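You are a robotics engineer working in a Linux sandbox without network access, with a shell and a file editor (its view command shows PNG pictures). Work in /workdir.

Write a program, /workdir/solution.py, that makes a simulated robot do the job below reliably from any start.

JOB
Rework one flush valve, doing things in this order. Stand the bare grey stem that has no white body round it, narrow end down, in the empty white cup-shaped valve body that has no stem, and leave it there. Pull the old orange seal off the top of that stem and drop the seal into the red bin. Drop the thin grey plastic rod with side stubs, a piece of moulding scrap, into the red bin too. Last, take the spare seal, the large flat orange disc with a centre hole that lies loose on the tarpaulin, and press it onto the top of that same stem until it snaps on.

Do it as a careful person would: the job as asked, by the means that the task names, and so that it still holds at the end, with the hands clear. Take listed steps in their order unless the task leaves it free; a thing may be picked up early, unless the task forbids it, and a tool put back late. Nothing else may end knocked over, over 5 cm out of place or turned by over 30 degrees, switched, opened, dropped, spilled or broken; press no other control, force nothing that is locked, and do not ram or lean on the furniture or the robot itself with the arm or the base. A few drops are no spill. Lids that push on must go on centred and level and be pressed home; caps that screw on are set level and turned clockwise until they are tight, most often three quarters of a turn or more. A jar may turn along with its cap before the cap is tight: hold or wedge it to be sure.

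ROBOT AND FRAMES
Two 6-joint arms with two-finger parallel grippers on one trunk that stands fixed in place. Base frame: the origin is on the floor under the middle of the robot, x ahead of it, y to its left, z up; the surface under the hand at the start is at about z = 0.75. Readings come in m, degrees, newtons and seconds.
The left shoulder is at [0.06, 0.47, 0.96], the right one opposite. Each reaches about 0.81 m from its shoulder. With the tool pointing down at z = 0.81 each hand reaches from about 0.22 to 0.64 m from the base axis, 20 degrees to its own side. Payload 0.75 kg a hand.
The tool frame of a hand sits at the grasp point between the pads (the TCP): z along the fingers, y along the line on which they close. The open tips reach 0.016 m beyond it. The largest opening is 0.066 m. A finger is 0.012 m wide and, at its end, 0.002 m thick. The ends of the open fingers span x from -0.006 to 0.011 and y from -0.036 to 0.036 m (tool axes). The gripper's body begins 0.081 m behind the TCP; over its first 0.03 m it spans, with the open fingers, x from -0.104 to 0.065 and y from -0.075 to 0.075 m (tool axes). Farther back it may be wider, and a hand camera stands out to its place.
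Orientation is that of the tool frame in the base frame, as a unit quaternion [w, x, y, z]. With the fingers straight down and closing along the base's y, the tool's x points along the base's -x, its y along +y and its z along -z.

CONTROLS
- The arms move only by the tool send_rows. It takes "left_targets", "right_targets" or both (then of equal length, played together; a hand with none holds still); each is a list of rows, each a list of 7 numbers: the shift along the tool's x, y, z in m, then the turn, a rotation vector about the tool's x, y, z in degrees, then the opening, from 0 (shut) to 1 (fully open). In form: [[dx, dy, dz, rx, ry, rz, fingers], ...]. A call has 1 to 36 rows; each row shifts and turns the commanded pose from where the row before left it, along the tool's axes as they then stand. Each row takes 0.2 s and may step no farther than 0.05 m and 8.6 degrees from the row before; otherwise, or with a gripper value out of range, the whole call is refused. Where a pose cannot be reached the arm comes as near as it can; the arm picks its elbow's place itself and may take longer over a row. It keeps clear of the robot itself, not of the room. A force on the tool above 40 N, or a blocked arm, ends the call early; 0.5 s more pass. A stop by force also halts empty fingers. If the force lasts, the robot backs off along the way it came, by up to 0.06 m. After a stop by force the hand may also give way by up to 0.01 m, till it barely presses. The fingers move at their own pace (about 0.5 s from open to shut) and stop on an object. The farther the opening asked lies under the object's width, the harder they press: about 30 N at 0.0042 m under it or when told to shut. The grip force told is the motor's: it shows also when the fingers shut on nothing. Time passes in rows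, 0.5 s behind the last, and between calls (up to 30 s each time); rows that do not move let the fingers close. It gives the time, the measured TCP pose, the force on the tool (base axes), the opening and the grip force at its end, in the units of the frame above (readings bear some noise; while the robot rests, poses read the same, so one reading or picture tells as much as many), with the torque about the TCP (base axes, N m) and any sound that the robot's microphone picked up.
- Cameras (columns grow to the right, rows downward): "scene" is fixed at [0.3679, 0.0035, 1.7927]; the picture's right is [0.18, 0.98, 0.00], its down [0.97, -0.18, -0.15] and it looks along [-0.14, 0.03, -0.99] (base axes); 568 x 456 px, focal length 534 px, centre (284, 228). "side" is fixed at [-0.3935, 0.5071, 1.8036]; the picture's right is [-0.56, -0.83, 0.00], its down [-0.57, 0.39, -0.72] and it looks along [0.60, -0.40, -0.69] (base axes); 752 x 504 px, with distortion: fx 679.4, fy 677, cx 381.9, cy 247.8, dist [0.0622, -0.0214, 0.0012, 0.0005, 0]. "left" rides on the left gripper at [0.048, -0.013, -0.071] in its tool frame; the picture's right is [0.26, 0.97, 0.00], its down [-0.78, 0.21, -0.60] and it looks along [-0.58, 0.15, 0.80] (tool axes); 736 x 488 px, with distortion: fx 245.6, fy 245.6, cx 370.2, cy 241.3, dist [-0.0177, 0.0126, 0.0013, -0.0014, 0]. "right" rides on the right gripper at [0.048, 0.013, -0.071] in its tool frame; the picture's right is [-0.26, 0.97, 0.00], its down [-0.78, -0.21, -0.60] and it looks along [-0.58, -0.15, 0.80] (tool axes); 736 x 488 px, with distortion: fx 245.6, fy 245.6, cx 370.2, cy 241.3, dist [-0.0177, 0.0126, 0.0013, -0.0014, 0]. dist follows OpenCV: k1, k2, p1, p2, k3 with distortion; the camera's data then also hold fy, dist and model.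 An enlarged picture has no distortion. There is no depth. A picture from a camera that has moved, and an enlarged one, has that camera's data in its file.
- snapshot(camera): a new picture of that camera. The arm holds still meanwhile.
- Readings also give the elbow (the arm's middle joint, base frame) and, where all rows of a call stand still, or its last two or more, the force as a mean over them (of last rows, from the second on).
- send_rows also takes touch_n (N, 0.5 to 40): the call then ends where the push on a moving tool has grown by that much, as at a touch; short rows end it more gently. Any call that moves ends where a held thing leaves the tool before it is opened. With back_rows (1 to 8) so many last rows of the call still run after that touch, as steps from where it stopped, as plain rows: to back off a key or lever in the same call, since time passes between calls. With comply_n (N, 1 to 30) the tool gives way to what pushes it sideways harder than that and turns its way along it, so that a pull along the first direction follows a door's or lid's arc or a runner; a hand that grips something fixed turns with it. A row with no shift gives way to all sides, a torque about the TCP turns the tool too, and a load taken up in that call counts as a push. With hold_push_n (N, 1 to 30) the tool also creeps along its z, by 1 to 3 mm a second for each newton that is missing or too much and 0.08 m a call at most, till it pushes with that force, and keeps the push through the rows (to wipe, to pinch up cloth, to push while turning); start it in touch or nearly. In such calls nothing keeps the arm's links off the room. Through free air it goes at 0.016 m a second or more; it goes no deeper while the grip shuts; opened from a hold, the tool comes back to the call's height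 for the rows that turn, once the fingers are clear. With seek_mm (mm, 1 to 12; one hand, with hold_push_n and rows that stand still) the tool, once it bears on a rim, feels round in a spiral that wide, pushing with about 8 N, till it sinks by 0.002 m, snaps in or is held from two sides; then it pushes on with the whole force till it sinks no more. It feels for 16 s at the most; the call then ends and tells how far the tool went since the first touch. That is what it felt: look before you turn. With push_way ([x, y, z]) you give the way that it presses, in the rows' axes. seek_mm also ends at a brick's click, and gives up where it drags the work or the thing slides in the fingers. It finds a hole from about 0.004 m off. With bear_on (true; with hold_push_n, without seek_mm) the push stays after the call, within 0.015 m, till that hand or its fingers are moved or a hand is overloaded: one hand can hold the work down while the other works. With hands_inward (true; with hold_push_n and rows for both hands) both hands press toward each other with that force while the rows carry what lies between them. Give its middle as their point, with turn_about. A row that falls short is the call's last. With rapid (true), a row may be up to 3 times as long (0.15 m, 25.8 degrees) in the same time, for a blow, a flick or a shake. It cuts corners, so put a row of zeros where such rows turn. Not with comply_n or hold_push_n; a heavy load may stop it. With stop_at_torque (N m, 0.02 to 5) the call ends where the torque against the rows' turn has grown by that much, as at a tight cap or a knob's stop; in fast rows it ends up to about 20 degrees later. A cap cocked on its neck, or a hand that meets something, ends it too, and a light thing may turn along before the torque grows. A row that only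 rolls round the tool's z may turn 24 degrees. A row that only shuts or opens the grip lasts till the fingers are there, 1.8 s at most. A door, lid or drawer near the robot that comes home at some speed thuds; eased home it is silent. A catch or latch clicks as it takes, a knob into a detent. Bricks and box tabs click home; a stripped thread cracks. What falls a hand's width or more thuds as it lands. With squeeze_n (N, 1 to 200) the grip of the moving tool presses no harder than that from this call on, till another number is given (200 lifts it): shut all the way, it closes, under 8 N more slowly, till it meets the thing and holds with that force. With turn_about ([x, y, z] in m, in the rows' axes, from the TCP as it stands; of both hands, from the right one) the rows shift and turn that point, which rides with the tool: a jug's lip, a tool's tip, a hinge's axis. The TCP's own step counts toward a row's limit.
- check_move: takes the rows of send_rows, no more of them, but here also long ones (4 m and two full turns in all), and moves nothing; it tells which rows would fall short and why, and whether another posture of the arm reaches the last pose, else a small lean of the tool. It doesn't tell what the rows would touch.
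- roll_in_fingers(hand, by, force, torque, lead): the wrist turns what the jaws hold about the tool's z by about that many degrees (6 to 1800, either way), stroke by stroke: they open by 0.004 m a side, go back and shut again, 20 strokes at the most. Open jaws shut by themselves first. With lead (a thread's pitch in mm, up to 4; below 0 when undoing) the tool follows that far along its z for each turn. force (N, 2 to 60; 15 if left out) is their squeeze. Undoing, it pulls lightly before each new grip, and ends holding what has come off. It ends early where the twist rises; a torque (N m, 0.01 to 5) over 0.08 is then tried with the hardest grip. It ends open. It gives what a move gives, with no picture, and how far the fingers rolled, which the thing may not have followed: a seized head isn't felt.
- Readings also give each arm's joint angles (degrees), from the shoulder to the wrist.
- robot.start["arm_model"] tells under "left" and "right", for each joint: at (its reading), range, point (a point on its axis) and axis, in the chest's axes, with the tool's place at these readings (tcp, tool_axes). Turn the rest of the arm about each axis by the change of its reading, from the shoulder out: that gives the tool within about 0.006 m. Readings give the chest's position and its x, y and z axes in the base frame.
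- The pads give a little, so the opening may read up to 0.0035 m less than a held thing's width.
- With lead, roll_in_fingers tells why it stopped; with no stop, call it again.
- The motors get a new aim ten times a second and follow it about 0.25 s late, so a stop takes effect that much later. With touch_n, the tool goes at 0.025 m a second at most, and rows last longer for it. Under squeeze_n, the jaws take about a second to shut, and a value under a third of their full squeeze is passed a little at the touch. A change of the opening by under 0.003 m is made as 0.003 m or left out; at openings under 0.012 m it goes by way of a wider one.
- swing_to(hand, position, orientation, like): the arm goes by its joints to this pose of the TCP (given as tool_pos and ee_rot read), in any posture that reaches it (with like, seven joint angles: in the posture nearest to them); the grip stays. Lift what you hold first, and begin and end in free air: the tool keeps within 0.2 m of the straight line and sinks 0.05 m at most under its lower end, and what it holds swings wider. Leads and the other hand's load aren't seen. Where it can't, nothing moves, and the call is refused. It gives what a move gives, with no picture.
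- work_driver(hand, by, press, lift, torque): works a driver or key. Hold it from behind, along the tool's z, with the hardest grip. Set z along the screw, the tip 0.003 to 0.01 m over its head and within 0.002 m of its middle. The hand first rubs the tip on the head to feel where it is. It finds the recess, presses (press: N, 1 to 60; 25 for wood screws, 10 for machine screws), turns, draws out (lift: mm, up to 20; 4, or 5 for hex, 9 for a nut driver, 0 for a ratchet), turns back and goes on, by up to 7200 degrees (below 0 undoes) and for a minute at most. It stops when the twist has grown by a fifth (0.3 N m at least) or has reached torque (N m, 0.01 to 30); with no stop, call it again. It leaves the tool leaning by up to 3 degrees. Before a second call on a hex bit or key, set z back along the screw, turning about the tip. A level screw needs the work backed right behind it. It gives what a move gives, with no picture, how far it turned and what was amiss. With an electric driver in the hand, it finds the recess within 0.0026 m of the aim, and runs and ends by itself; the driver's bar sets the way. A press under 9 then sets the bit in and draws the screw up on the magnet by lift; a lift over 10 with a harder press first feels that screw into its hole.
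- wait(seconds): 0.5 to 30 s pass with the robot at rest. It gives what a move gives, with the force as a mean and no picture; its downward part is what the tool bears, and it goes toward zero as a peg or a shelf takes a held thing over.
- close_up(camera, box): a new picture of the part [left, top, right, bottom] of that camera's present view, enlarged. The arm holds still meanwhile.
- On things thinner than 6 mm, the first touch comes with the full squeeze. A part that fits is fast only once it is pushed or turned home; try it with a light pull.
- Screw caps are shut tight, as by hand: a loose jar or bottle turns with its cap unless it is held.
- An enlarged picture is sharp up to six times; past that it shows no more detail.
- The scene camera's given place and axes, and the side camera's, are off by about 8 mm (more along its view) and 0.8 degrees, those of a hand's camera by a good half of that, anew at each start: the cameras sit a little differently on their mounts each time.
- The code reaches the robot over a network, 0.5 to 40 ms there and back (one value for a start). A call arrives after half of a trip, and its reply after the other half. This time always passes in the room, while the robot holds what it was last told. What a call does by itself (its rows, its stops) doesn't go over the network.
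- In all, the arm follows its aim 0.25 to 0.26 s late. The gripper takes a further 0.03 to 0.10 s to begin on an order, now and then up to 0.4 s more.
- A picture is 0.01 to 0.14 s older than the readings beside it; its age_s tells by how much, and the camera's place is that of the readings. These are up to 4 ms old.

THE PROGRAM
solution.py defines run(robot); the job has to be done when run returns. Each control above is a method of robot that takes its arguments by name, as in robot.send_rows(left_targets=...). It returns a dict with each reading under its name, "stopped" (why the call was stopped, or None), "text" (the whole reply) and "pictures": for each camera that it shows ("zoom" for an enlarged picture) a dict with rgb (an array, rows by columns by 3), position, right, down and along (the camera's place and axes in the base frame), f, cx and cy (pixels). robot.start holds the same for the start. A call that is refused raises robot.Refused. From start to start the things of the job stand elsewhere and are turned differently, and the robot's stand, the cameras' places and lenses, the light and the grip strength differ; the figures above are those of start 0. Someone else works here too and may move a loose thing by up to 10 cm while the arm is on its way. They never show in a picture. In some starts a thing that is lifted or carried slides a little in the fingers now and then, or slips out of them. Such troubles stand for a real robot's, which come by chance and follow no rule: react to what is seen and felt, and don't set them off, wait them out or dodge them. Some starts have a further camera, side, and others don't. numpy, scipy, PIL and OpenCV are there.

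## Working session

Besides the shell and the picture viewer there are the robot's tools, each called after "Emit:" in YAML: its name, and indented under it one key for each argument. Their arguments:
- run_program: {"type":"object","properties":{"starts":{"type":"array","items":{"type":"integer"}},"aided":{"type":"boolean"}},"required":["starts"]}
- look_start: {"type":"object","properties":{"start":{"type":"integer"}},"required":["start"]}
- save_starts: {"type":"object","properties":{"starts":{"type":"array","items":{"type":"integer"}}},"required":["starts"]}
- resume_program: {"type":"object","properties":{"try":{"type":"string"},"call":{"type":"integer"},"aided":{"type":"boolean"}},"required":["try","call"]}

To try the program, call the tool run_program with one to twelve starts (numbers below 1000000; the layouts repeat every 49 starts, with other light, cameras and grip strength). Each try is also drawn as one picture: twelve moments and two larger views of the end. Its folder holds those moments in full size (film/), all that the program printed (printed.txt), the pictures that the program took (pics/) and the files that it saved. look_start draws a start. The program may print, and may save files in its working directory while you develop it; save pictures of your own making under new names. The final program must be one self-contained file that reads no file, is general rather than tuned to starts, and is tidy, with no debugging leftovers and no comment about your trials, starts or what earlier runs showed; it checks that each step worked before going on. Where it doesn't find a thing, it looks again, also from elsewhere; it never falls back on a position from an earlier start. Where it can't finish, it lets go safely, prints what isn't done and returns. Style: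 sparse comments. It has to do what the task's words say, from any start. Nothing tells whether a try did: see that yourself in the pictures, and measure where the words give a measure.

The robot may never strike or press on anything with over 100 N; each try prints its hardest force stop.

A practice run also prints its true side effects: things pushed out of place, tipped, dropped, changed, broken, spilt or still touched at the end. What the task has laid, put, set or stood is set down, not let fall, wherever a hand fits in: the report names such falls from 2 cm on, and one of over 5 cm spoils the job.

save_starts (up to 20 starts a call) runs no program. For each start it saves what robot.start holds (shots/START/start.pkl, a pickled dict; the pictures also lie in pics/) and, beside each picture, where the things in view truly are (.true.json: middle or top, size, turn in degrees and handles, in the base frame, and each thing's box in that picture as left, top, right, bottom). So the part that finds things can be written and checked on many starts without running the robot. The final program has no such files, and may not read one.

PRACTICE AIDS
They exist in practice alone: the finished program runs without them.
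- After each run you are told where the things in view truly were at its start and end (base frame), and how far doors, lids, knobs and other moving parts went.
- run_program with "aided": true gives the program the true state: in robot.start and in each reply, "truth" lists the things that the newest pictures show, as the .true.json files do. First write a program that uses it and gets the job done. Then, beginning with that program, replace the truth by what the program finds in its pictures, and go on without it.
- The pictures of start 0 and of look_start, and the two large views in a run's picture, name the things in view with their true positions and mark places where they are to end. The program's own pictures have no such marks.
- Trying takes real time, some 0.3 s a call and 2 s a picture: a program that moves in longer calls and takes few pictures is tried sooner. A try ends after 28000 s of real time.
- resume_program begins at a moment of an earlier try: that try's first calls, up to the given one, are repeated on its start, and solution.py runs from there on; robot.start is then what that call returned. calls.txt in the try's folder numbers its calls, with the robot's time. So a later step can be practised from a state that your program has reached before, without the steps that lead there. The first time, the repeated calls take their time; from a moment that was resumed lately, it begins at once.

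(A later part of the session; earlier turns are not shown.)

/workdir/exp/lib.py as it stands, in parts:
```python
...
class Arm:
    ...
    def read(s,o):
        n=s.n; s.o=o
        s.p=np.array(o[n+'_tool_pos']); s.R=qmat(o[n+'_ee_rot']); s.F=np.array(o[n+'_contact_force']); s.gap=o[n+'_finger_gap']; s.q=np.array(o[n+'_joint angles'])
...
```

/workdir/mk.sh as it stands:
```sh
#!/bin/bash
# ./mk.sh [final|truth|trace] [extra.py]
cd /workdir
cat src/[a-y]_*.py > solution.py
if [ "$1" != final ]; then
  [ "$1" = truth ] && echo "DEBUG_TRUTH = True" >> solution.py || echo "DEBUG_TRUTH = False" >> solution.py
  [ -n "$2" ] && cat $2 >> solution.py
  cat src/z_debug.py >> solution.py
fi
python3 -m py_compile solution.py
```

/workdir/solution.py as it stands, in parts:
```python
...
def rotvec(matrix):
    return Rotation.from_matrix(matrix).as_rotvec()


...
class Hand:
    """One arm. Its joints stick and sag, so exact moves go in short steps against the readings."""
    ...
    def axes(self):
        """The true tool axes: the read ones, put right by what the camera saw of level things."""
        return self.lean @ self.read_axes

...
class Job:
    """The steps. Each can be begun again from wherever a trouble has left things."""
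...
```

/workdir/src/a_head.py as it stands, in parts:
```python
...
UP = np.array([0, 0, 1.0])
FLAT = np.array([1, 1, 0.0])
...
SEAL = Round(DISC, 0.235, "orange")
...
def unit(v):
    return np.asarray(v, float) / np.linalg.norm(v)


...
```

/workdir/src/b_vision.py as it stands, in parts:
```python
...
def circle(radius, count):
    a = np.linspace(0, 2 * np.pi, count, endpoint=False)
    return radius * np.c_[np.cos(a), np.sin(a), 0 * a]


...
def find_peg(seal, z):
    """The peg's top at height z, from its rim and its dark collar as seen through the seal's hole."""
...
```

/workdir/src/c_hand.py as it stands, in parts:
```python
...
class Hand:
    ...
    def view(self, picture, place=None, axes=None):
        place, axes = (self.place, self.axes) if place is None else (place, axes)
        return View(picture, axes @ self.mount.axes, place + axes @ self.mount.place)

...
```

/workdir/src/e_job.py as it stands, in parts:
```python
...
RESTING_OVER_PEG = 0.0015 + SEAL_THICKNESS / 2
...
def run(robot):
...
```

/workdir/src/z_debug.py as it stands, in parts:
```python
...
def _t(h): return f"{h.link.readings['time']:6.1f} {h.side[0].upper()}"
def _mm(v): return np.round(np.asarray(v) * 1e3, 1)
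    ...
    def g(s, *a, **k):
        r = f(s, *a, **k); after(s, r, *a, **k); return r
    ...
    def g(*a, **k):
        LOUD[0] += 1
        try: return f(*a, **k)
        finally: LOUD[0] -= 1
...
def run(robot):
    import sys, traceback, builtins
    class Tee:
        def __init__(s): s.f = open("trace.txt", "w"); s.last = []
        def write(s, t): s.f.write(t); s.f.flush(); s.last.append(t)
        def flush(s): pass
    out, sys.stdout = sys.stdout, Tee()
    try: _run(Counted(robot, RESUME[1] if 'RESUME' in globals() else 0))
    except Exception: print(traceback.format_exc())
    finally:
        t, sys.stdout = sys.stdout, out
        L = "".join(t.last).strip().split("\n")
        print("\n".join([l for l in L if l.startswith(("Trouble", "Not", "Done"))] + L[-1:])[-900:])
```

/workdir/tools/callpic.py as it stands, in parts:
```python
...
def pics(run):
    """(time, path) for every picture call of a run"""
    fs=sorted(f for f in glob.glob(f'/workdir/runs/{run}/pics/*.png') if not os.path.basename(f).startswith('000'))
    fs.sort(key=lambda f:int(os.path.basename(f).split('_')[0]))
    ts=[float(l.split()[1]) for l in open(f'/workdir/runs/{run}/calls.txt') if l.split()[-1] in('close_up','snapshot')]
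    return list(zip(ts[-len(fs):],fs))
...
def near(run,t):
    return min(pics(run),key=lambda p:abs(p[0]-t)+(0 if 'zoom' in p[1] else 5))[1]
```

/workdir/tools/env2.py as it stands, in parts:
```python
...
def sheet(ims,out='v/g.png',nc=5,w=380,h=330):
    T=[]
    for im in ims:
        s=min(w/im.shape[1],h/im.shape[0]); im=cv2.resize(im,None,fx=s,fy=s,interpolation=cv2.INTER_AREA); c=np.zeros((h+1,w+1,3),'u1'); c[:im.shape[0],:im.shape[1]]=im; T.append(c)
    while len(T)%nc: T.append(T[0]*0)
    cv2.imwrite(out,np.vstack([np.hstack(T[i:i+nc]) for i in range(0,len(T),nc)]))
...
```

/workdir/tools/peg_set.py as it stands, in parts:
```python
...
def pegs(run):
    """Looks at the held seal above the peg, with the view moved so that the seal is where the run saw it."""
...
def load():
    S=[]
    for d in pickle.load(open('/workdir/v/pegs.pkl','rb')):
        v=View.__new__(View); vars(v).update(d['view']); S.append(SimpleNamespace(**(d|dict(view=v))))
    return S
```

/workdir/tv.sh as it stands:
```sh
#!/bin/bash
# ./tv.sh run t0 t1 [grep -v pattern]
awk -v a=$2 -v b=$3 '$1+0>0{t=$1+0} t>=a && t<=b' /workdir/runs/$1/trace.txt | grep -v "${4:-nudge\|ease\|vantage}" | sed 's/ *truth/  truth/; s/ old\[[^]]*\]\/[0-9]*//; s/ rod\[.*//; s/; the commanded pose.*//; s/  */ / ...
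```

View /workdir/v/g.png

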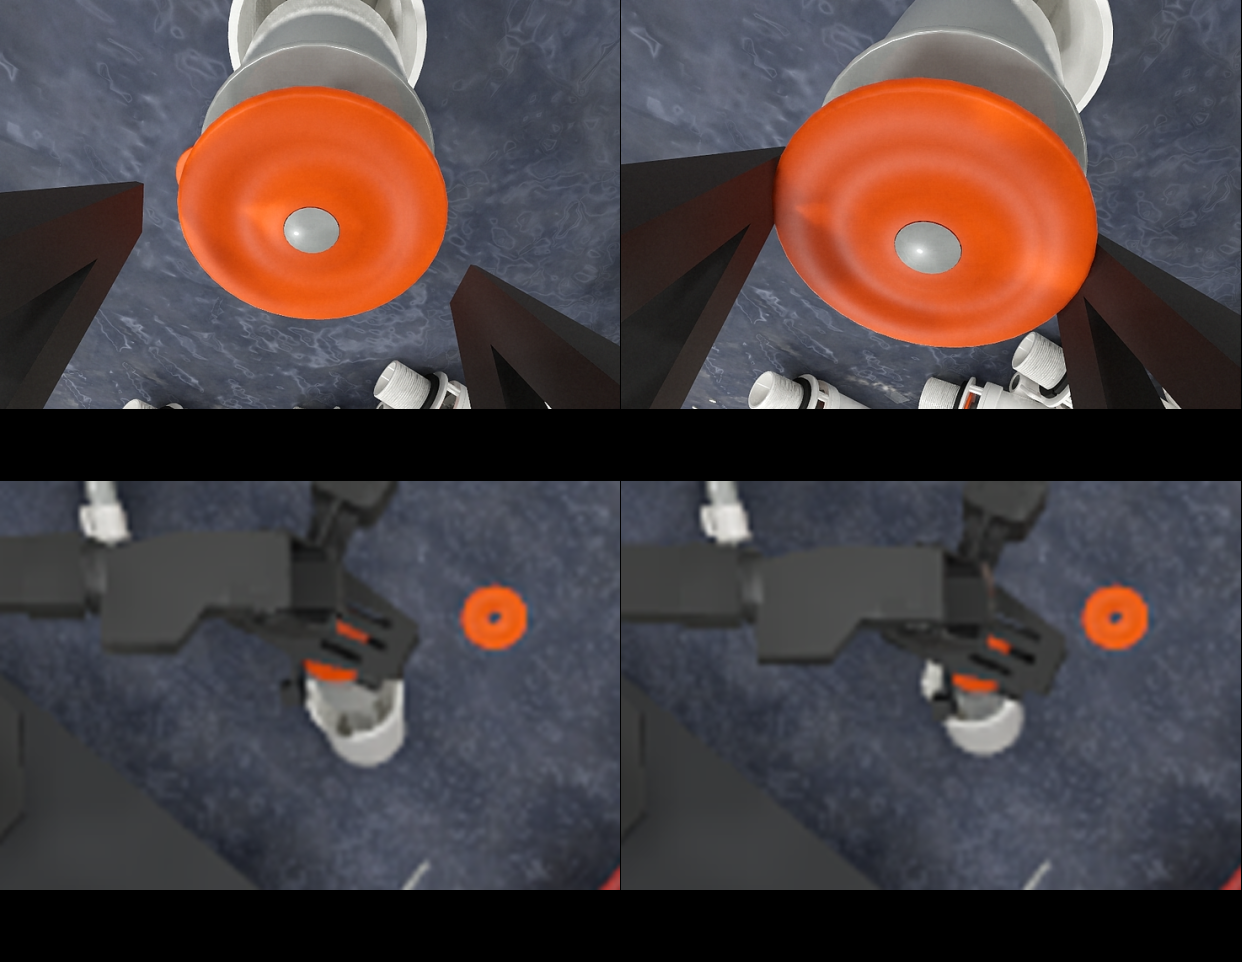

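```bash
cd /workdir && python3 - <<'E'
from tools.env2 import *
from tools.callpic import *
r='045_start1134'
P=pics(r); print([(t,os.path.basename(f)) for t,f in P[:14]])
ims=[cv2.imread(near(r,t)) for t in (17,41.2)]
late=[f for t,f in P if t>135 and 'left' in f][:5]
ims+=[cv2.imread(f) for f in late[:2]]
sheet(ims,'v/g.png',nc=2,w=700,h=480)
print(json.load(open('shots/0/pics/000_scene.true.json'))if os.path.exists('shots/0/pics/000_scene.true.json') else glob.glob('shots/0/*/*'))
E
grep -h -A3 "fingers 0 0.05" runs/04[235]_*/trace.txt | grep -A2 "track" | grep "locate \(SEAL\|FLANGE\)" | awk '{$1="";print}' | cut -c1-110 | head -70
```

```text
[(1.8, '002_zoom.png'), (3.5, '004_zoom.png'), (9.2, '008_zoom.png'), (11.0, '010_zoom.png'), (13.6, '013_scene.png'), (16.3, '015_zoom.png'), (18.8, '020_zoom.png'), (20.6, '022_zoom.png'), (24.6, '029_zoom.png'), (28.5, '035_zoom.png'), (41.2, '048_zoom.png'), (43.6, '050_zoom.png'), (65.1, '082_zoom.png'), (66.6, '085_zoom.png')]
{'time_s': 0.0, 'things': [{'name': 'pull-out valve stem', 'centre': [0.43, 0.13, 0.869], 'size': [0.059, 0.059, 0.238], 'yaw': -90.0, 'tilt': 0, 'foot_top_z': [0.75, 0.988], 'box': [340, 316, 370, 353]}, {'name': 'take-apart flush valve', 'centre': [0.35, 0.27, 0.809], 'size': [0.078, 0.078, 0.118], 'yaw': -90.0, 'tilt': 0, 'foot_top_z': [0.75, 0.868], 'box': [393, 248, 447, 293]}, {'name': 'orange seal', 'centre': [0.43, 0.13, 0.985], 'size': [0.058, 0.058, 0.004], 'yaw': -90.0, 'tilt': 0, 'foot_top_z': [0.983, 0.987], 'box': [346, 316, 385, 356]}, {'name': 'reject bin', 'centre': [0.32, -0.12, 0.812], 'size': [0.2, 0.26, 0.125], 'yaw': 0.0, 'tilt': 0, 'foot_top_z': [0.75, 0.875], 'handles': [[0.32, -0.247, 0.815]], 'box': [115, 242, 284, 368]}, {'name': 'plastic sprue', 'centre': [0.235, 0.135,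 0.753], 'size': [0.099, 0.011, 0.007], 'yaw': 142.0, 'tilt': 0, 'foot_top_z': [0.749, 0.757], 'box': [315, 207, 341, 253]}, {'name': 'spare seal', 'centre': [0.5, 0.25, 0.752], 'size': [0.058, 0.058, 0.004], 'yaw': -90.0, 'tilt': 0, 'foot_top_z': [0.75, 0.753], 'box': [400, 339, 430, 370]}, {'name': 'rubber washer', 'centre': [0.527, -0.063, 0.79], 'size': [0.064, 0.064, 0.006], 'yaw': 25.0, 'tilt': 44, 'foot_top_z': [0.756, 0.823], 'box': [240, 385, 269, 422]}, {'name': 'rubber washer', 'centre': [0.507, -0.086, 0.778], 'size': [0.064, 0.064, 0.006], 'yaw': 122.0, 'tilt': 56, 'foot_top_z': [0.739, 0.816], 'box': [223, 380, 258, 407]}, {'name': 'rubber washer', 'centre': [0.514, -0.092, 0.778], 'size': [0.064, 0.064, 0.006], 'yaw': 87.0, 'tilt': 56, 'foot_top_z': [0.745, 0.811], 'box': [221, 386, 255, 412]}, {'name': 'rubber washer', 'centre': [0.538, -0.055, 0.789], 'size': [0.064, 0.064, 0.006], 'yaw': 144.0, 'tilt': 45, 'foot_top_z': [0.755, 0.823], 'box': [246, 390, 275, 428]}, {'name': 'rubber washer', 'centre': [0.521, -0.102, 0.779], 'size': [0.064, 0.064, 0.006], 'yaw': 82.0, 'tilt': 58, 'foot_top_z': [0.75, 0.808], 'box': [216, 390, 250, 417]}, {'name': 'rubber washer', 'centre': [0.527, -0.111, 0.779], 'size': [0.064, 0.064, 0.006], 'yaw': -179.0, 'tilt': 58, 'foot_top_z': [0.748, 0.81], 'box': [212, 396, 243, 421]}, {'name': 'rubber washer', 'centre': [0.536, -0.123, 0.778], 'size': [0.064, 0.064, 0.006], 'yaw': -121.0, 'tilt': 55, 'foot_top_z': [0.74, 0.817], 'box': [206, 400, 239, 429]}, {'name': 'torn rubber washer', 'centre': [0.622, 0.537, 0.786], 'size': [0.064, 0.064, 0.006], 'yaw': 17.0, 'tilt': 108, 'foot_top_z': [0.742, 0.83]}, {'name': 'valve base', 'centre': [0.622, 0.534, 0.785], 'size': [0.078, 0.078, 0.083], 'yaw': 17.0, 'tilt': 108, 'foot_top_z':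 [0.72, 0.85], 'box': [557, 383, 568, 411]}, {'name': 'rubber washer', 'centre': [0.589, -0.084, 0.806], 'size': [0.064, 0.064, 0.006], 'yaw': -51.0, 'tilt': 8, 'foot_top_z': [0.796, 0.815], 'box': [231, 425, 267, 456]}]}
 L locate SEAL [0.4131 0.1665 0.9852] d [ 0.5 -2. -0.9] n [-0. -0.6] fit 0.91
 L locate SEAL [0.3201 0.2052 0.9852] d [-1.4 -0.3 -0.5] n [-0.6 -0.2] fit 0.84
 L locate SEAL [0.335 0.2005 0.985 ] d [-1.3 0.4 0.4] n [-0.5 -0.4] fit 0.84
 L locate SEAL [0.3324 0.1993 0.9847] d [-1. -0.4 -0.4] n [-0.7 -0.2] fit 0.81
 L locate SEAL [0.3175 0.2102 0.9828] d [-0.2 -1.2 -0.6] n [ 0.2 -0.7] fit 0.88
 L locate SEAL [0.3221 0.2049 0.9856] d [-0.8 -0.5 -0.2] n [-0.7 -0.2] fit 0.99
 L locate SEAL [0.3295 0.1999 0.9869] d [-0.4 -1.5 -0.7] n [-1. -0.6] fit 0.93
 L locate SEAL [0.3293 0.201 0.9844] d [-0.9 -1.3 -0.7] n [-0.7 -0.4] fit 0.94
 L locate SEAL [0.4239 0.1552 0.9887] d [-0.3 0.5 0.2] n [-0.3 0.1] fit 0.86
 L locate SEAL [0.4256 0.1521 0.9843] d [-0.9 -0.7 -0.4] n [-0.7 -0.3] fit 0.96
 L locate FLANGE [0.3526 0.2789 0.9676] d [-0.2 0.3 0.3] n [0. 0.1] fit 0.62
 L locate SEAL [0.3185 0.2008 0.9888] d [-0. -0.4 -0. ] n [-0.6 -0.1] fit 0.92
 L locate SEAL [0.3284 0.197 0.9876] d [-0.7 -0.9 -0.3] n [-0.6 -0.3] fit 0.95
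 L locate FLANGE [0.3474 0.2767 0.9665] d [ 0.2 0.6 -0.3] n [-0.5 0.4] fit 0.68
 L locate SEAL [0.3387 0.1996 0.991 ] d [ 0.9 -0.4 0.5] n [-0.6 0.2] fit 0.92
 L locate SEAL [0.3349 0.2034 0.9892] d [-0.1 -0.6 0.1] n [-0.8 -0.4] fit 0.87
 L locate SEAL [0.3239 0.2023 0.9859] d [ 0.2 -0. 0.2] n [-0.3 0.2] fit 0.85
 L locate SEAL [0.324 0.2025 0.9832] d [-0.8 -1.8 -0.6] n [-0.4 -0.8] fit 1.00
 L locate FLANGE [0.3511 0.278 0.9647] d [-0.8 0.3 0.3] n [-0.6 0.6] fit 0.57
 L locate SEAL [0.3276 0.2043 0.9893] d [ 1.3 -0.3 0.3] n [-0.2 -0.2] fit 0.82
 L locate SEAL [0.3285 0.2035 0.9882] d [-0.2 -1.4 -0.6] n [-0.7 -0.5] fit 0.95
 L locate FLANGE [0.347 0.2261 0.9681] d [0.1 0.6 0.5] n [-0.2 0.7] fit 0.60
 L locate SEAL [0.3426 0.1968 0.9869] d [0.2 0.6 0.1] n [-0.6 0.2] fit 0.88
 L locate SEAL [0.3479 0.1953 0.9848] d [-1.1 -1.1 -0.3] n [-0.5 -0.4] fit 0.96
 L locate FLANGE [0.3565 0.2244 0.9665] d [ 0. -0.3 -0.2] n [-0.5 -0.3] fit 0.63
 L locate SEAL [0.339 0.1943 0.9923] d [ 0.4 0.2 -0.3] n [ 0.2 -0.1] fit 0.91
 L locate SEAL [0.3424 0.1934 0.9896] d [ 0.4 -0.6 -0.4] n [-0.5 -0.4] fit 0.93
 L locate SEAL [0.3445 0.197 0.9885] d [ 1.2 -0.1 0.2] n [0.2 0.3] fit 0.88
 L locate SEAL [0.3395 0.1982 0.9841] d [-0.9 0.1 -0.5] n [-0.6 0. ] fit 0.89
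 L locate FLANGE [0.3529 0.2262 0.9662] d [-0.3 -0. -0.1] n [-0.2 0.1] fit 0.67
 L locate SEAL [0.338 0.1993 0.9905] d [1.1 0.5 0.6] n [-0.3 0.3] fit 0.88
 L locate SEAL [0.3432 0.1982 0.987 ] d [-0.7 0.3 -0.4] n [-0.6 -0. ] fit 0.93
 L locate FLANGE [0.3477 0.2705 0.9664] d [-0.7 0.5 -0.2] n [-1.8 1.8] fit 0.55
 L locate SEAL [0.3661 0.1843 0.9881] d [-0.1 -0.5 -0.3] n [-0.6 -0.3] fit 0.93
 L locate SEAL [0.3673 0.1854 0.9867] d [-0.9 -0.7 -0.6] n [-0.9 -0.5] fit 0.98
 L locate FLANGE [0.3506 0.2744 0.9675] d [-0.4 0.8 -0.1] n [-0.3 0.7] fit 0.65
 L locate SEAL [0.3244 0.2039 0.9909] d [-0.1 -0.5 0.2] n [-0.4 0.7] fit 0.82
 L locate SEAL [0.3322 0.2005 0.9872] d [-1.1 0.8 -0.4] n [-0.7 -0.4] fit 0.91
 L locate SEAL [0.3559 0.1911 0.9901] d [-0. -0.5 0.3] n [-0.1 -0.3] fit 0.92
 L locate SEAL [0.3484 0.1953 0.9823] d [-0.9 -1. -2. ] n [-0.7 -0.5] fit 0.97
 L locate FLANGE [0.3555 0.2831 0.9653] d [-0.9 1.5 -0. ] n [0.1 1. ] fit 0.63
 L locate SEAL [0.3221 0.2054 0.9916] d [-0.6 -0.3 0.4] n [ 0.2 -0. ] fit 0.72
 L locate SEAL [0.327 0.2036 0.9858] d [-0.6 -0.3 -0.1] n [-0.5 -0.5] fit 0.88
 L locate FLANGE [0.3477 0.2202 0.9668] d [-1.2 0.1 -0. ] n [-1.1 0.8] fit 0.62
 L locate SEAL [0.3507 0.1923 0.9927] d [1. 0.2 5.2] n [-0.3 -7.4] fit 0.97
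 L locate SEAL [0.3944 0.171 0.9878] d [ 0.2 -0.2 0. ] n [-0.1 -0.4] fit 0.82
 L locate SEAL [0.4024 0.1665 0.986 ] d [-0.5 0.4 0.1] n [-0.5 -0.3] fit 0.83
 L locate FLANGE [0.4491 0.2162 0.9669] d [1.2 0.1 1. ] n [0.4 0.4] fit 0.50
 L locate SEAL [0.2858 0.218 0.9858] d [-0.5 -0.4 0.1] n [-0.7 -0.1] fit 0.93
 L locate SEAL [0.2864 0.2178 0.985 ] d [-0.5 0.8 -0.5] n [-0.4 -0.1] fit 0.97
 L locate FLANGE [0.4464 0.2188 0.9646] d [-0.4 -0.1 -0.2] n [ 0.2 -0.7] fit 0.57
 L locate SEAL [0.4178 0.1547 0.9911] d [ 0.5 0. -0.1] n [ 0.2 -0. ] fit 0.91
 L locate SEAL [0.4202 0.1557 0.9886] d [-0.5 -0.2 -1. ] n [-0.8 -0.1] fit 0.95
 L locate FLANGE [0.4378 0.2116 0.9694] d [ 0.8 0.3 -0.1] n [-0.3 0.2] fit 0.69
 L locate SEAL [0.4164 0.1631 0.987 ] d [ 0.4 0.4 -0.1] n [ 0.8 -0.1] fit 0.81
 L locate SEAL [0.4109 0.1668 0.983 ] d [-0.6 -0.9 -1.7] n [-0.7 -0.3] fit 0.94
 L locate FLANGE [0.4495 0.2247 0.9649] d [ 0.1 0.9 -0.1] n [-0.1 1.4] fit 0.59
 L locate SEAL [0.3476 0.1979 0.9883] d [ 0.1 -0.2 -0.3] n [0.1 0.2] fit 0.97
 L locate SEAL [0.359 0.1941 0.9869] d [-0.8 -0.1 -1.5] n [-0.3 -0.6] fit 0.94
 L locate FLANGE [0.3461 0.2185 0.9656] d [ 0.2 -0.1 0.2] n [0.1 0.1] fit 0.62
 L locate SEAL [0.4059 0.1636 0.9876] d [ 0.4 -0.2 0.3] n [-0.2 0.2] fit 0.91
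 L locate SEAL [0.4049 0.1644 0.9852] d [-0.3 -0.5 -0.7] n [-0.8 -0.4] fit 0.98
 L locate FLANGE [0.4521 0.2183 0.9642] d [ 0. 0.6 -0. ] n [0.4 0.7] fit 0.75
```

View /workdir/v/g.png

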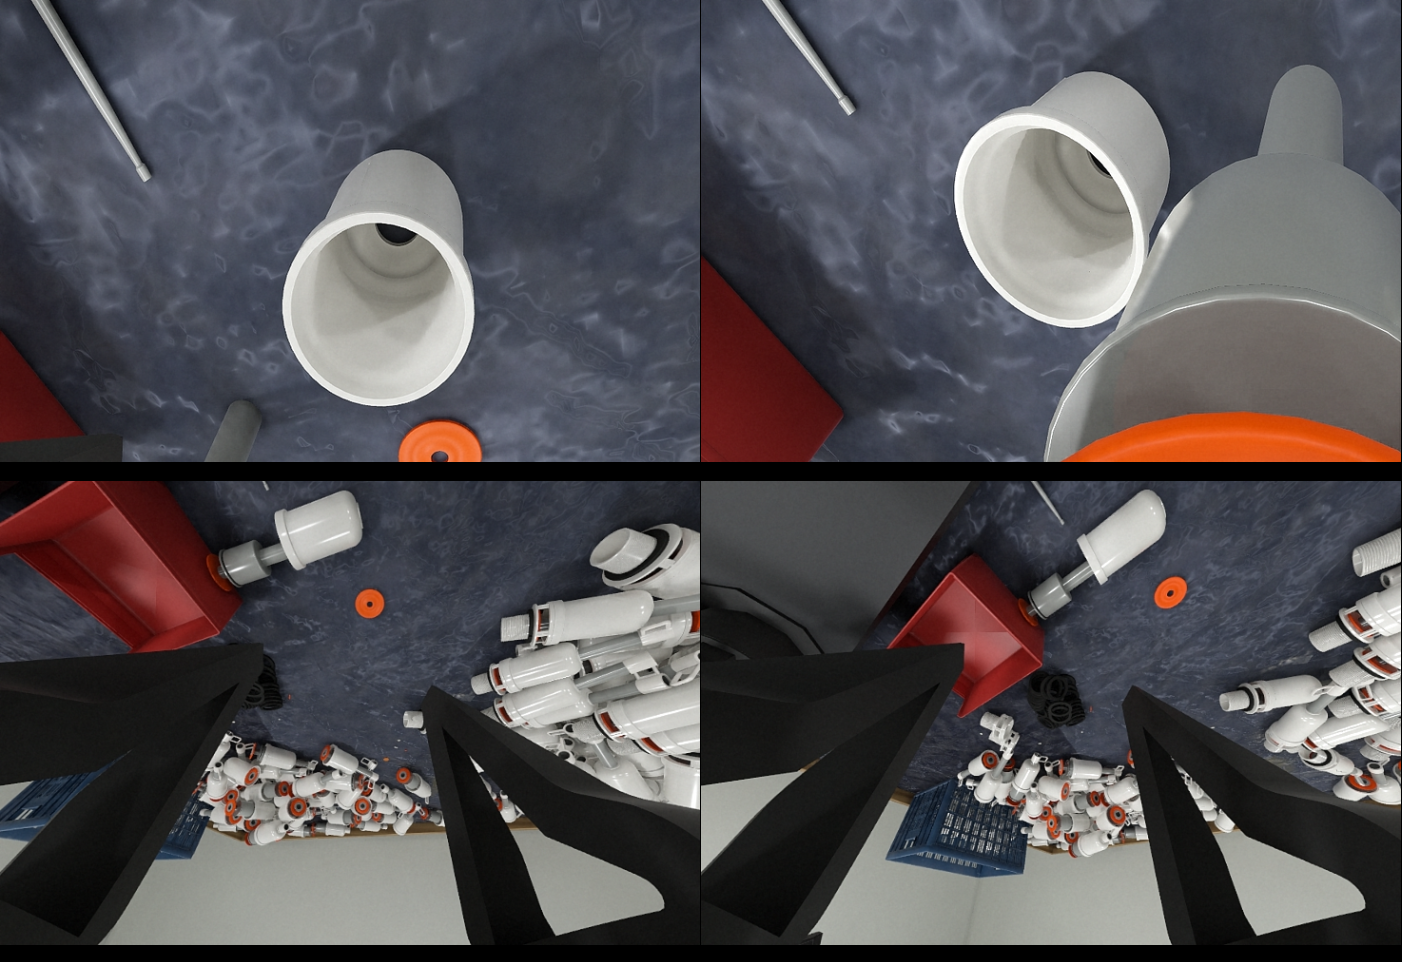

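```bash
cd /workdir && cat > tests/slide_log.py <<'E'
_sv=Job.slide_valve
def _slide(s,*a):
    _n=Hand.nudge
    def n(h,d,axes=None):
        _n(h,d,axes)
        print(_t(h),'N',_mm(d),'at',_mm(h.place),'F',h.force,'rot',np.degrees(rotvec(h.axes@axes.T)).round(1) if axes is not None else '', 'gap',h.gap, np.round(h.link.readings['left_joint angles'],0))
    Hand.nudge=n
    try: _sv(s,*a)
    finally: raise SystemExit
Job.slide_valve=_slide
E
cat runs/045_start1134/state_stand_stem.txt tests/slide_log.py > /tmp/x.py && ./mk.sh trace /tmp/x.py && sed -i 's/except Exception: print(traceback/except BaseException: print(traceback/' solution.py src/z_debug.py
```

```text
(no output)
```

Emit:
resume_program:
  try: "045_start1134"
  call: 99

```text
start 1134: the program ran to its end; ended at 119 s after 48 calls; force stops 0; side effects: none; picture: runs/046_start1134/film.png
truly, at the start (base frame, m): pull-out valve stem middle [0.43, 0.08, 0.869], turned -90.0 degrees; take-apart flush valve middle [0.35, 0.22, 0.809], turned -90.0 degrees; orange seal middle [0.43, 0.08, 0.985], turned -90.0 degrees; reject bin middle [0.32, -0.17, 0.812], turned 0.0 degrees; plastic sprue middle [0.24, 0.099, 0.753], turned 4.0 degrees; spare seal middle [0.5, 0.2, 0.752], turned -90.0 degrees; rubber washer middle [0.527, -0.113, 0.79], turned 25.0 degrees; rubber washer middle [0.507, -0.136, 0.778], turned 122.0 degrees; rubber washer middle [0.514, -0.142, 0.778], turned 87.0 degrees; rubber washer middle [0.538, -0.104, 0.789], turned 144.0 degrees; rubber washer middle [0.521, -0.152, 0.779], turned 82.0 degrees; rubber washer middle [0.527, -0.16, 0.779], turned -179.0 degrees; rubber washer middle [0.536, -0.173, 0.778], turned -121.0 degrees; rubber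 washer middle [0.589, -0.134, 0.806], turned -51.0 degrees; rubber washer middle [0.562, -0.139, 0.774], turned -118.0 degrees; rubber washer middle [0.548, -0.183, 0.776], turned -64.0 degrees
truly, at the end (base frame, m): pull-out valve stem middle [0.349, 0.196, 0.869], turned -83.0 degrees; take-apart flush valve middle [0.349, 0.197, 0.809], turned -94.0 degrees; orange seal middle [0.349, 0.196, 0.985], turned -83.0 degrees; reject bin middle [0.32, -0.17, 0.812], turned 0.0 degrees; plastic sprue middle [0.24, 0.099, 0.753], turned 4.0 degrees; spare seal middle [0.5, 0.2, 0.752], turned -90.0 degrees; valve base middle [0.547, -0.347, 0.784], turned 131.0 degrees
truly, parts that move: valve stem slides from 0 (shut) to -32 (open) mm: 1.5 at the start, 1.5 to 1.5 on the way, 1.5 at the end
SystemExit
```

```bash
cd /workdir && ./tv.sh 046_start1134 80 120 "xxx" | head -60; cat runs/045_start1134/calls.txt | sed -n 1,3p; ls runs/045_start1134
```

```text
 83.4 L glance bin[ 0.3045 -0.1715 0.75 ]
 83.4 L glance spare[0.4821 0.1989 0.752 ] sprue[0.2226 0.097 0.753 ]
 86.0 L locate SEAL [0.3465 0.2137 0.9843] d [-0.3 -0.3 -0.7] n [-0.2 0.2] fit 0.91
 86.0 L locate CUP [0.3474 0.2144 0.8675] d [0.8 0.7 0.2] n [0. 0.] fit 0.54
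 88.8 L locate SEAL [0.3471 0.213 0.9853] d [ 0.6 -0.7 1. ] n [ 0.3 -0.5] fit 0.92
 89.8 L N [ 1.9 0.5 -13.1] at [ 335.8 211.8 1062.7] F [ 6. -6.4 6.8] rot [-0.4 -0.3 -0. ] gap 0.0655 [ 49. -0. 0. 91. -11. 84. 57.]
 90.7 L N [ 3.7 -0. -14.6] at [ 338.8 211.5 1053.4] F [ 1.1 -1.4 6.9] rot [-0.6 -0.5 -0. ] gap 0.0655 [ 49. -0. 0. 93. -11. 82. 57.]
 91.6 L N [ 2.6 0.8 -18.4] at [ 343.2 211.7 1035.7] F [ 0.8 -1.4 7.9] rot [-0.1 -0. -0.1] gap 0.0655 [ 48. 1. 0. 95. -11. 79. 57.]
 91.6 L track [0.3414 0.2123 1.035 ] err [ 1.8 -0.6 0.7] off [-0.4 1.8 -8.5] F [ 0.8 -1.4 7.9]
 91.6 L locate SEAL [0.3471 0.2135 0.9849] d [-0. 0.5 -0.4] n [-0.2 -0. ] fit 0.95
 92.5 L N [ 1.1 0.8 -11.9] at [ 344.4 212.2 1021. ] F [ 2. -2. 7.3] rot [-0.2 0.1 -0.1] gap 0.0655 [ 48. 1. 0. 97. -11. 77. 57.]
 93.2 L N [ 1. 1.1 -9. ] at [ 345.1 213.3 1012.1] F [ 1.7 -1.9 6.7] rot [-0.3 -0.3 -0. ] gap 0.0655 [ 48. 1. 0. 99. -12. 75. 57.]
 93.2 L track [0.3454 0.2133 1.012 ] err [-0.3 0. 0.1] off [-0.3 2. -5.8] F [ 1.7 -1.9 6.7]
 93.2 L locate SEAL [0.3472 0.2143 0.9847] d [ 0.1 0.8 -0.2] n [-0.1 0.1] fit 0.98
 94.0 L N [ 0.9 0.3 -4.8] at [ 345.5 212.7 1006.6] F [ 0.1 -1.9 6.9] rot [-0.2 -0.1 -0. ] gap 0.0655 [ 48. 2. 0. 99. -12. 74. 58.]
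 94.7 L N [ 1.4 1.2 -4. ] at [ 347.1 214. 1002.2] F [-3.4 2.5 1.3] rot [ 0.3 0.1 -0.1] gap 0.0655 [ 48. 2. 0. 100. -12. 73. 57.]
 95.5 L N [ 0.8 0.2 -4.4] at [347.8 214.9 999. ] F [ 1.6 -3.6 5.7] rot [0.2 0.1 0. ] gap 0.0655 [ 47. 2. 0. 100. -12. 73. 57.]
 96.3 L N [ 1. -0.4 -5.9] at [349.1 214.9 995.2] F [ 0.3 -2.1 6.1] rot [0. 0. 0.] gap 0.0655 [ 47. 2. 0. 101. -12. 72. 57.]
 97.0 L N [-0.1 -0.1 -2.1] at [348.9 214.6 992.5] F [ 1.5 -1.9 6.9] rot [ 0. 0. -0.1] gap 0.0655 [ 47. 2. 0. 101. -12. 71. 57.]
 97.0 L track [0.3488 0.2145 0.9931] err [ 0.1 0.1 -0.6] off [-0.1 2. -7.5] F [ 1.5 -1.9 6.9]
 98.3 L fingers 0 0.0563 [0.349 0.2148 0.9921] F [-3.6 2.5 2.6]
 99.0 L N [0. 0. 3.] at [348.8 215.3 991.9] F [-5.1 5.3 -1.8] rot [0.1 0.1 0.1] gap 0.0563 [ 47. 2. 0. 101. -12. 71. 58.]
 99.7 L N [ 0.1 -0.2 3.2] at [348.4 215.7 991.9] F [-5.5 5.4 -3.8] rot [0.2 0.2 0.3] gap 0.0563 [ 47. 2. 0. 101. -12. 72. 58.]
 100.5 L N [ 0.2 -0.4 3.2] at [347.6 216.8 993.1] F [-10. 8.5 -6.5] rot [0.6 0.6 0.2] gap 0.0563 [ 47. 2. 0. 101. -12. 72. 57.]
 101.2 L N [ 0.6 -2. 2. ] at [348.1 216.1 993.2] F [-3.4 4.1 -2.6] rot [0.5 0.3 0. ] gap 0.0563 [ 47. 2. 0. 101. -12. 72. 58.]
 101.9 L N [ 0.4 -0.5 1.9] at [347.7 215.2 993.4] F [-3.4 6.2 -5.9] rot [ 0.5 0.3 -0.1] gap 0.0563 [ 47. 2. 0. 101. -12. 72. 58.]
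 102.6 L N [ 0.5 -0.2 1.7] at [347.7 214.9 993.6] F [-4.3 5.5 -7. ] rot [ 0.4 0.3 -0.1] gap 0.0563 [ 47. 2. 0. 101. -12. 72. 58.]
 103.3 L N [ 0.5 -0. 1.5] at [347.8 214.4 994.3] F [-1. 0.3 -5.9] rot [0.2 0.2 0. ] gap 0.0563 [ 47. 2. 0. 101. -12. 72. 58.]
 103.3 L track [0.349 0.2148 0.9951] err [-1.2 -0.4 -0.8] off [ 3.3 -1.1 7.2] F [-1. 0.3 -5.9]
 104.0 L N [ 0.6 -4.1 0. ] at [349.7 212.3 997.9] F [-6.4 8.2 -7.9] rot [-0.2 -0.2 -0. ] gap 0.0563 [ 47. 2. 0. 100. -12. 72. 58.]
 104.8 L N [-0.8 -6. -3.6] at [ 347.9 206.2 1000.1] F [-9.3 12.1 -3.6] rot [-0.7 -0.6 0.1] gap 0.0563 [ 48. 3. 0. 99. -12. 72. 58.]
 105.5 L N [ 1.6 -4. -5.8] at [350.1 201.8 994.9] F [-9.4 11.4 -4.6] rot [-0.3 -0.2 -0. ] gap 0.0563 [ 48. 4. 0. 99. -12. 72. 59.]
 106.2 L N [-0.1 -3.7 -0.6] at [349.4 198.8 993.5] F [-10.2 12.1 -4.7] rot [-0.3 -0.1 -0. ] gap 0.0563 [ 49. 4. 0. 98. -12. 72. 59.]
 107.0 L N [ 1.2 -4.7 0.8] at [351.6 191.8 993.5] F [-10.1 12.2 -5.4] rot [ 0.3 -0.1 0. ] gap 0.0563 [ 49. 6. 0. 96. -12. 73. 60.]
 107.7 L N [-0.4 2.3 0.3] at [351.7 191.7 993.5] F [-2.1 2.6 -0.3] rot [ 0.1 -0.1 0. ] gap 0.0563 [ 49. 6. 0. 96. -12. 73. 60.]
 108.4 L N [-0.4 2.4 0.3] at [351. 192.5 992.4] F [ 5.6 -8.1 4.7] rot [ 0.3 -0.1 0. ] gap 0.0563 [ 49. 6. 0. 97. -12. 73. 60.]
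 108.4 L track [0.3506 0.1941 0.9943] err [ 0.4 -1.6 -1.9] off [1.7 3. 0.6] F [ 5.6 -8.1 4.7]
 108.4 L locate SEAL [0.3491 0.1924 0.9855] d [-0.1 0.3 0.5] n [ 0.2 -0.3] fit 0.95
 109.2 L N [ 0. 0. -2.] at [353.4 193.5 991.8] F [ 8.6 -9.4 10.8] rot [-0.1 -0.1 0. ] gap 0.0563 [ 49. 6. 0. 97. -12. 72. 59.]
 109.2 L bear at [2.4 1. 2.4] free 4.7 F [ 8.6 -9.4 10.8] off [-0.7 2. -0.8]
 109.9 L N [0. 0. 4.3] at [353.2 193.7 991.8] F [ 4.9 -4.7 -0.2] rot gap 0.0563 [ 49. 6. 0. 97. -12. 72. 59.]
 109.9 L ease [0.3532 0.1937 0.9918] F [ 4.9 -4.7 -0.2]
 111.5 L fingers 1 0.0661 [0.3524 0.1945 0.9919] F [ 2.8 -2. -1.9]
 112.2 L N [-0.8 -0.1 6.9] at [350.7 196.3 992.9] F [-3.5 4.4 -7.7] rot [0.5 0.5 0. ] gap 0.0661 [ 49. 6. 0. 96. -12. 74. 59.]
 113.1 L N [ 0. -2.1 12.9] at [ 351.1 194.3 1003.8] F [-1.1 2.5 -8.7] rot [ 0.6 0.5 -0.2] gap 0.0661 [ 49. 6. 0. 94. -11. 76. 58.]
 113.8 L N [-1.2 -0.2 8.9] at [ 351.1 192.9 1010.7] F [ 0.4 -0.2 -9.4] rot [ 0.4 0.5 -0.2] gap 0.0661 [ 49. 6. 0. 93. -11. 77. 58.]
 114.5 L N [-2. 1.1 8.9] at [ 349.8 193.2 1019.8] F [ 0.3 -0.4 -9.5] rot [0.2 0.3 0. ] gap 0.0661 [ 49. 5. 0. 92. -11. 78. 58.]
 115.2 L N [-1.6 0.6 6.7] at [ 347.8 194. 1026.4] F [ 1.1 1. -9.1] rot [-0.1 -0. -0. ] gap 0.0661 [ 49. 4. 0. 92. -11. 79. 58.]
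 115.2 L track [0.3482 0.1938 1.0265] err [-0.4 0.2 -0.1] off [-0.7 0.8 13.2] F [ 1.1 1. -9.1]
 115.2 L let go
 118.5 L locate SEAL [0.3494 0.1922 0.9842] d [ 0.1 -1.2 -0.1] n [-0. 0.5] fit 0.93
 118.5 L locate CUP [0.3503 0.1922 0.8675] d [ 0.8 -0. 0.3] n [0. 0.] fit 0.59
Traceback (most recent call last):
 File "solution.py", line 1672, in run
 try: _run(Counted(robot, RESUME[1] if 'RESUME' in globals() else 0))
 ~~~~^^^^^^^^^^^^^^^^^^^^^^^^^^^^^^^^^^^^^^^^^^^^^^^^^^^^^^^^^^^
 File "solution.py", line 1547, in run
 while steps and job.attempt(steps[0][1]):
 ~~~~~~~~~~~^^^^^^^^^^^^^
 File "solution.py", line 1531, in attempt
1 1.8 s send_rows
2 1.8 s close_up
3 3.5 s send_rows
calls.txt
film
film.png
pics
printed.txt
solution.py
state_call180.txt
state_call199.txt
state_call219.txt
state_call241.txt
state_call261.txt
state_call286.txt
state_call309.txt
state_call331.txt
state_prepare.txt
state_stand_stem.txt
trace.txt
```

```bash
cd /workdir && for f in runs/0*/trace.txt; do awk -v f=$f '/== stand_stem/{exit} /L bear at/{print substr(f,6,14), $0}' $f; done | sed 's/  */ /g' | awk '{gsub(/\]/," ");gsub(/\[/," "); if ($8+0>2.5) print}' | cut -c1-120 | head -20; echo; for f in runs/0*/trace.txt; do awk '/== stand_stem/{exit} /L bear at/{print}' $f; done | wc -l; ls; ls v | head -80 | tr '\n' ' '
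```

```text
023_start0/tra 344.9 L bear at   2.8 -1.1 3.1  free 7.4 F  10.8 -9.5 35.   off   -4.1 2.4 -22.2 
025_start0/tra 347.5 L bear at  1.1 0.2 2.7  free 4 F  11.2 -7.6 9.3  off  -1.8 -0.2 -0.8 
025_start0/tra 368.8 L bear at   0.5 -0.3 3.   free 4 F  12. -9.8 10.5  off  -1.9 1.8 -2.2 
025_start0/tra 390.0 L bear at  -0.2 -0.1 2.8  free 4.2 F  13.5 -9.8 9.2  off  -3. 1. -2.6 
025_start0/tra 397.3 L bear at   2.1 -1.6 2.6  free 9.2 F  10.4 -9.5 35.3  off   -5.1 2.5 -22.4 
025_start0/tra 432.7 L bear at   0.1 -0.8 2.8  free 4.3 F   12.6 -10.6 9.3  off  -3.1 2.1 -0.4 
027_start0/tra 340.8 L bear at   0.1 -0.8 2.8  free 6.5 F   6.2 -2.5 11.1  off  -2.5 0.4 -6.6 
028_start8/tra 66.8 L bear at   3.6 -2.3 16.1  free 12.8 F   3.1 -0.1 22.7  off   -7.3 1.2 -27.8 
030_start988/t 58.2 L bear at   2.6 -1.1 11.7  free 15.1 F   5.2 -2.6 23.2  off   -7.3 2.7 -26.9 
032_start983/t 525.5 L bear at   0.8 -1. 4.3  free 6.9 F  -2.5 1.1 15.4  off   0.2 1.4 -14.  
038_start983/t 551.3 L bear at  -0.4 -0.4 3.1  free 8.2 F  -20.5 0.5 14.7  off  -0.6 1.1 -7.4 
045_start1154/ 64.9 L bear at   1.5 -2.4 9.8  free 13.3 F   8.6 -7.4 25.8  off   -6.4 8.5 -23.7 

132
__pycache__
exp
mk.sh
old
pics
runs
shots
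solution.py
src
start0
tests
tools
tr.sh
tv.sh
v
g.png m1.png m2.png m3.png peg_new.png pegs.pkl r_018_left.png r_019_zoom.png 
```

```bash
cd /workdir && python3 - <<'E'
import glob,re,numpy as np,collections
for f in sorted(glob.glob('runs/04[2345]_*/trace.txt')):
    T=open(f).read(); 
    if '== bin_sprue' in T: T=T.split('== bin_sprue')[1]
    L=[l for l in T.split('\n') if 'vantage' not in l]
    out=[];i=0
    while i<len(L):
        if 'bear at' in L[i] and 'locate SEAL' in L[i+1]:
            j=i+1; ev=[]
            while j<len(L) and 'track' not in L[j] and 'fingers' not in L[j] and 'Trouble' not in L[j]:
                l=L[j].strip()
                if l.startswith('peg'):
                    m=re.findall(r'-?\d+\.?\d*',l); ev.append('?' if not m else f'{np.hypot(float(m[0]),float(m[1])):.1f}')
                elif l=='sunk': ev.append('S')
                elif 'nudge' in l: ev.append('v')
                elif 'heard' in l and 'snap' in l: ev.append('!')
                j+=1
            out.append(re.sub(r'( v)+',' v',' '+' '.join(ev)).replace(' ','')); i=j
        i+=1
    print(f[14:19],' | '.join(out))
E
```

```text
1031/ 
1048/ 
1065/ 1.6 | Sv!v
1070/ 1.5 | 3.0 | 2.6 | 1.3 | 0.7v | 1.4 | 0.6v | 2.0 | S!v
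1071/ 0.4v | 0.4v | Sv!v
1073/ 0.6v | 0.6v!v
1074/ 1.5 | Sv!v
1077/ 0.3v | Sv!v
1080/ 2.0 | Sv!v
1083/ Sv!v
1087/ 0.9 | 0.7v | Sv!v
1091/ 3.1 | 2.2 | Sv!v
1093/ 0.5vS | 1.3 | 0.9 | 1.3 | 2.1 | 0.9 | 2.2 | 0.9 | 2.1 | 2.2 | 1.3 | 2.1 | 1.0 | 2.1 | 2.1 | 1.5 | 1.5 | Sv!v
1097/ S!v
1103/ 1.5 | 3.1 | 1.7 | 1.4 | Sv!v
1126/ 1.7 | Sv!v
983/t SvS | 3.4 | Sv!v
1127/ Sv!v
1128/ 1.2v1.3 | 1.6v1.5 | 0.6v | 0.4v | 1.3v1.2 | 1.3v1.4 | Sv!v
1130/ Sv!v
1131/ 0.7v | 0.6v | Sv!v
1133/ 
1134/ 
1135/ Sv!v
1143/ 0.5v | ?v
1150/ SvS | Sv!v
1154/ 
1161/ Sv!v
1164/ Sv!v
```

```bash
cd /workdir && python3 - <<'E'
from tools.t_peg3 import *
S=load()
for r in ('045_start1128','045_start1131','045_start1143','044_start983'):
    try: S+=pegs(r)
    except Exception as e: print(r,e)
im=np.full((700,700,3),255,'u1'); k=100
for g in range(-3,4): cv2.line(im,(350+g*k,0),(350+g*k,700),(220,220,220) if g else (120,120,120)); cv2.line(im,(0,350+g*k),(700,350+g*k),(220,220,220) if g else (120,120,120))
for s in S:
    if '-3.2]' in s.said:
        p=find_peg(s,s.centre[2]-RESTING_OVER_PEG)
        if not p: continue
        a=unit((s.centre-s.view.place)*FLAT); b=np.cross(UP,a); d=(p.centre-s.centre)*1e3
        u=(int(350+k*(d@b)),int(350+k*(d@a)))
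        cv2.circle(im,u,4,(0,0,200),-1); cv2.putText(im,f'{s.run[-2:]}:{s.t:.0f}',(u[0]+5,u[1]),0,.35,(0,0,0))
cv2.imwrite('v/g.png',im)
E
```

```text
(no output)
```

View /workdir/v/g.png

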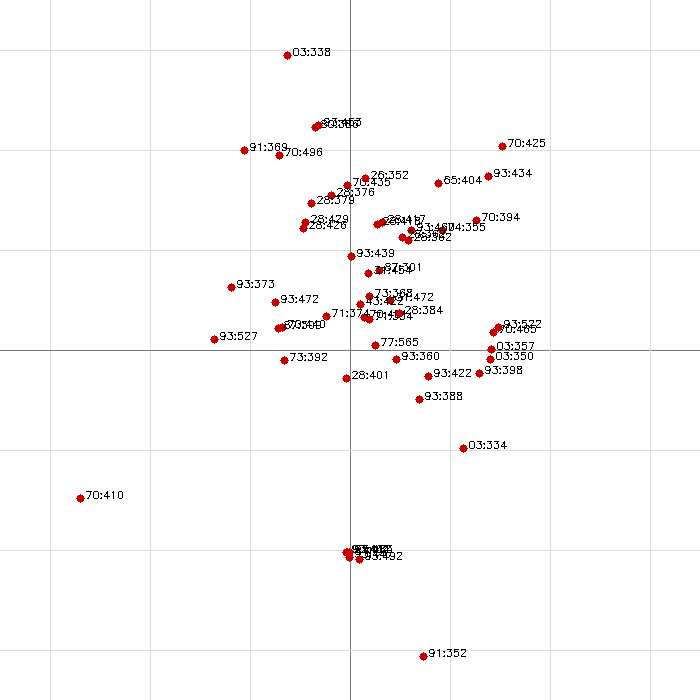

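```bash
cd /workdir && grep -B9 -A3 "the stem is not where" runs/045_start1161/trace.txt | grep -v "ease\|recovered" | sed 's/  */ /g' | cut -c1-150; grep -A14 "recovered" runs/045_start1161/trace.txt | grep -i "below" | head
```

```text
 104.7 L bear at [ 1.4 -1.3 0.7] free 4 F [ 2.4 -2.7 12.3] off [-0. -1. -7.1]
 106.8 L fingers 1 0.0661 [0.3481 0.196 0.9934] F [-6.6 6.8 -3.8]
 110.8 L track [0.3438 0.1962 1.028 ] err [-0.4 -0.1 -0.3] off [ 1.7 0.8 12.4] F [ 0.1 -1.6 -7.9]
 110.8 L let go
 113.6 L locate SEAL [0.3477 0.1971 0.9863] d [-0.3 1.8 0.1] n [ 0.5 -0.1] fit 0.89
 113.6 L locate CUP [0.3479 0.1976 0.8696] d [0.2 0.6 0.3] n [0. 0.] fit 0.57
 119.6 R swing [0.2867 0.0606 0.9746] [66.8, 21.8, 0.0, 113.0, -0.5, -36.0, 0.2]
 120.5 R locate SEAL_FROM_BELOW [0.4082 0.2007 0.9899] d [60.5 3.6 3.5] n [ 3. -0.2] fit 0.51
Trouble: the stem is not where it was.
 122.3 L fingers 1 0.0661 [0.3422 0.2 1.0783] F [-5. 4.4 -2.6]
--
 137.7 L glance bin[ 0.3234 -0.1572 0.75 ]
 137.7 L glance spare[0.5094 0.2162 0.752 ] sprue[0.2622 0.14 0.753 ]
 140.7 L locate SEAL [0.3485 0.1957 0.986 ] d [ 0.8 -1.3 -0.3] n [ 0.1 -0.1] fit 0.94
 140.7 L locate CUP [0.349 0.1975 0.8698] d [0.5 1.8 0.8] n [0. 0.] fit 0.59
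 146.6 R swing [0.2903 0.0583 0.9747] [66.4, 21.6, 0.0, 113.1, -0.4, -35.8, 0.4]
 147.7 R locate SEAL_FROM_BELOW [0.4041 0.1936 0.9881] d [55.6 -2.1 2.1] n [ 1.4 -1.5] fit 0.57
 153.8 R track [0.3698 0.1274 0.9576] err [ 0. 0.1 -0.1] off [ 3.1 2.2 10.5] F [ -9.2 -14.5 1.9]
 153.8 R locate SEAL_FROM_BELOW [0.3886 0.1838 0.9852] d [-15.5 -9.8 -2.9] n [ 3. -1.4] fit 0.63
Trouble: the stem is not where it was.
 155.5 L fingers 1 0.0661 [0.3424 0.2039 1.075 ] F [-3. 4.6 -0.5]
 147.7 R locate SEAL_FROM_BELOW [0.4041 0.1936 0.9881] d [55.6 -2.1  2.1] n [ 1.4 -1.5] fit 0.57
 153.8 R locate SEAL_FROM_BELOW [0.3886 0.1838 0.9852] d [-15.5  -9.8  -2.9] n [ 3.  -1.4] fit 0.63
 181.0 R locate SEAL_FROM_BELOW [0.3947 0.1793 0.9852] d [ 46.4 -16.6  -0.7] n [0.1 0.5] fit 0.76
 185.8 R locate SEAL_FROM_BELOW [0.3905 0.1826 0.9848] d [-4.1  3.3 -0.4] n [-0.1 -0.6] fit 0.85
 188.9 R locate SEAL_FROM_BELOW [0.3872 0.1833 0.9854] d [-3.4  0.7  0.6] n [0.3 0.2] fit 0.71
```

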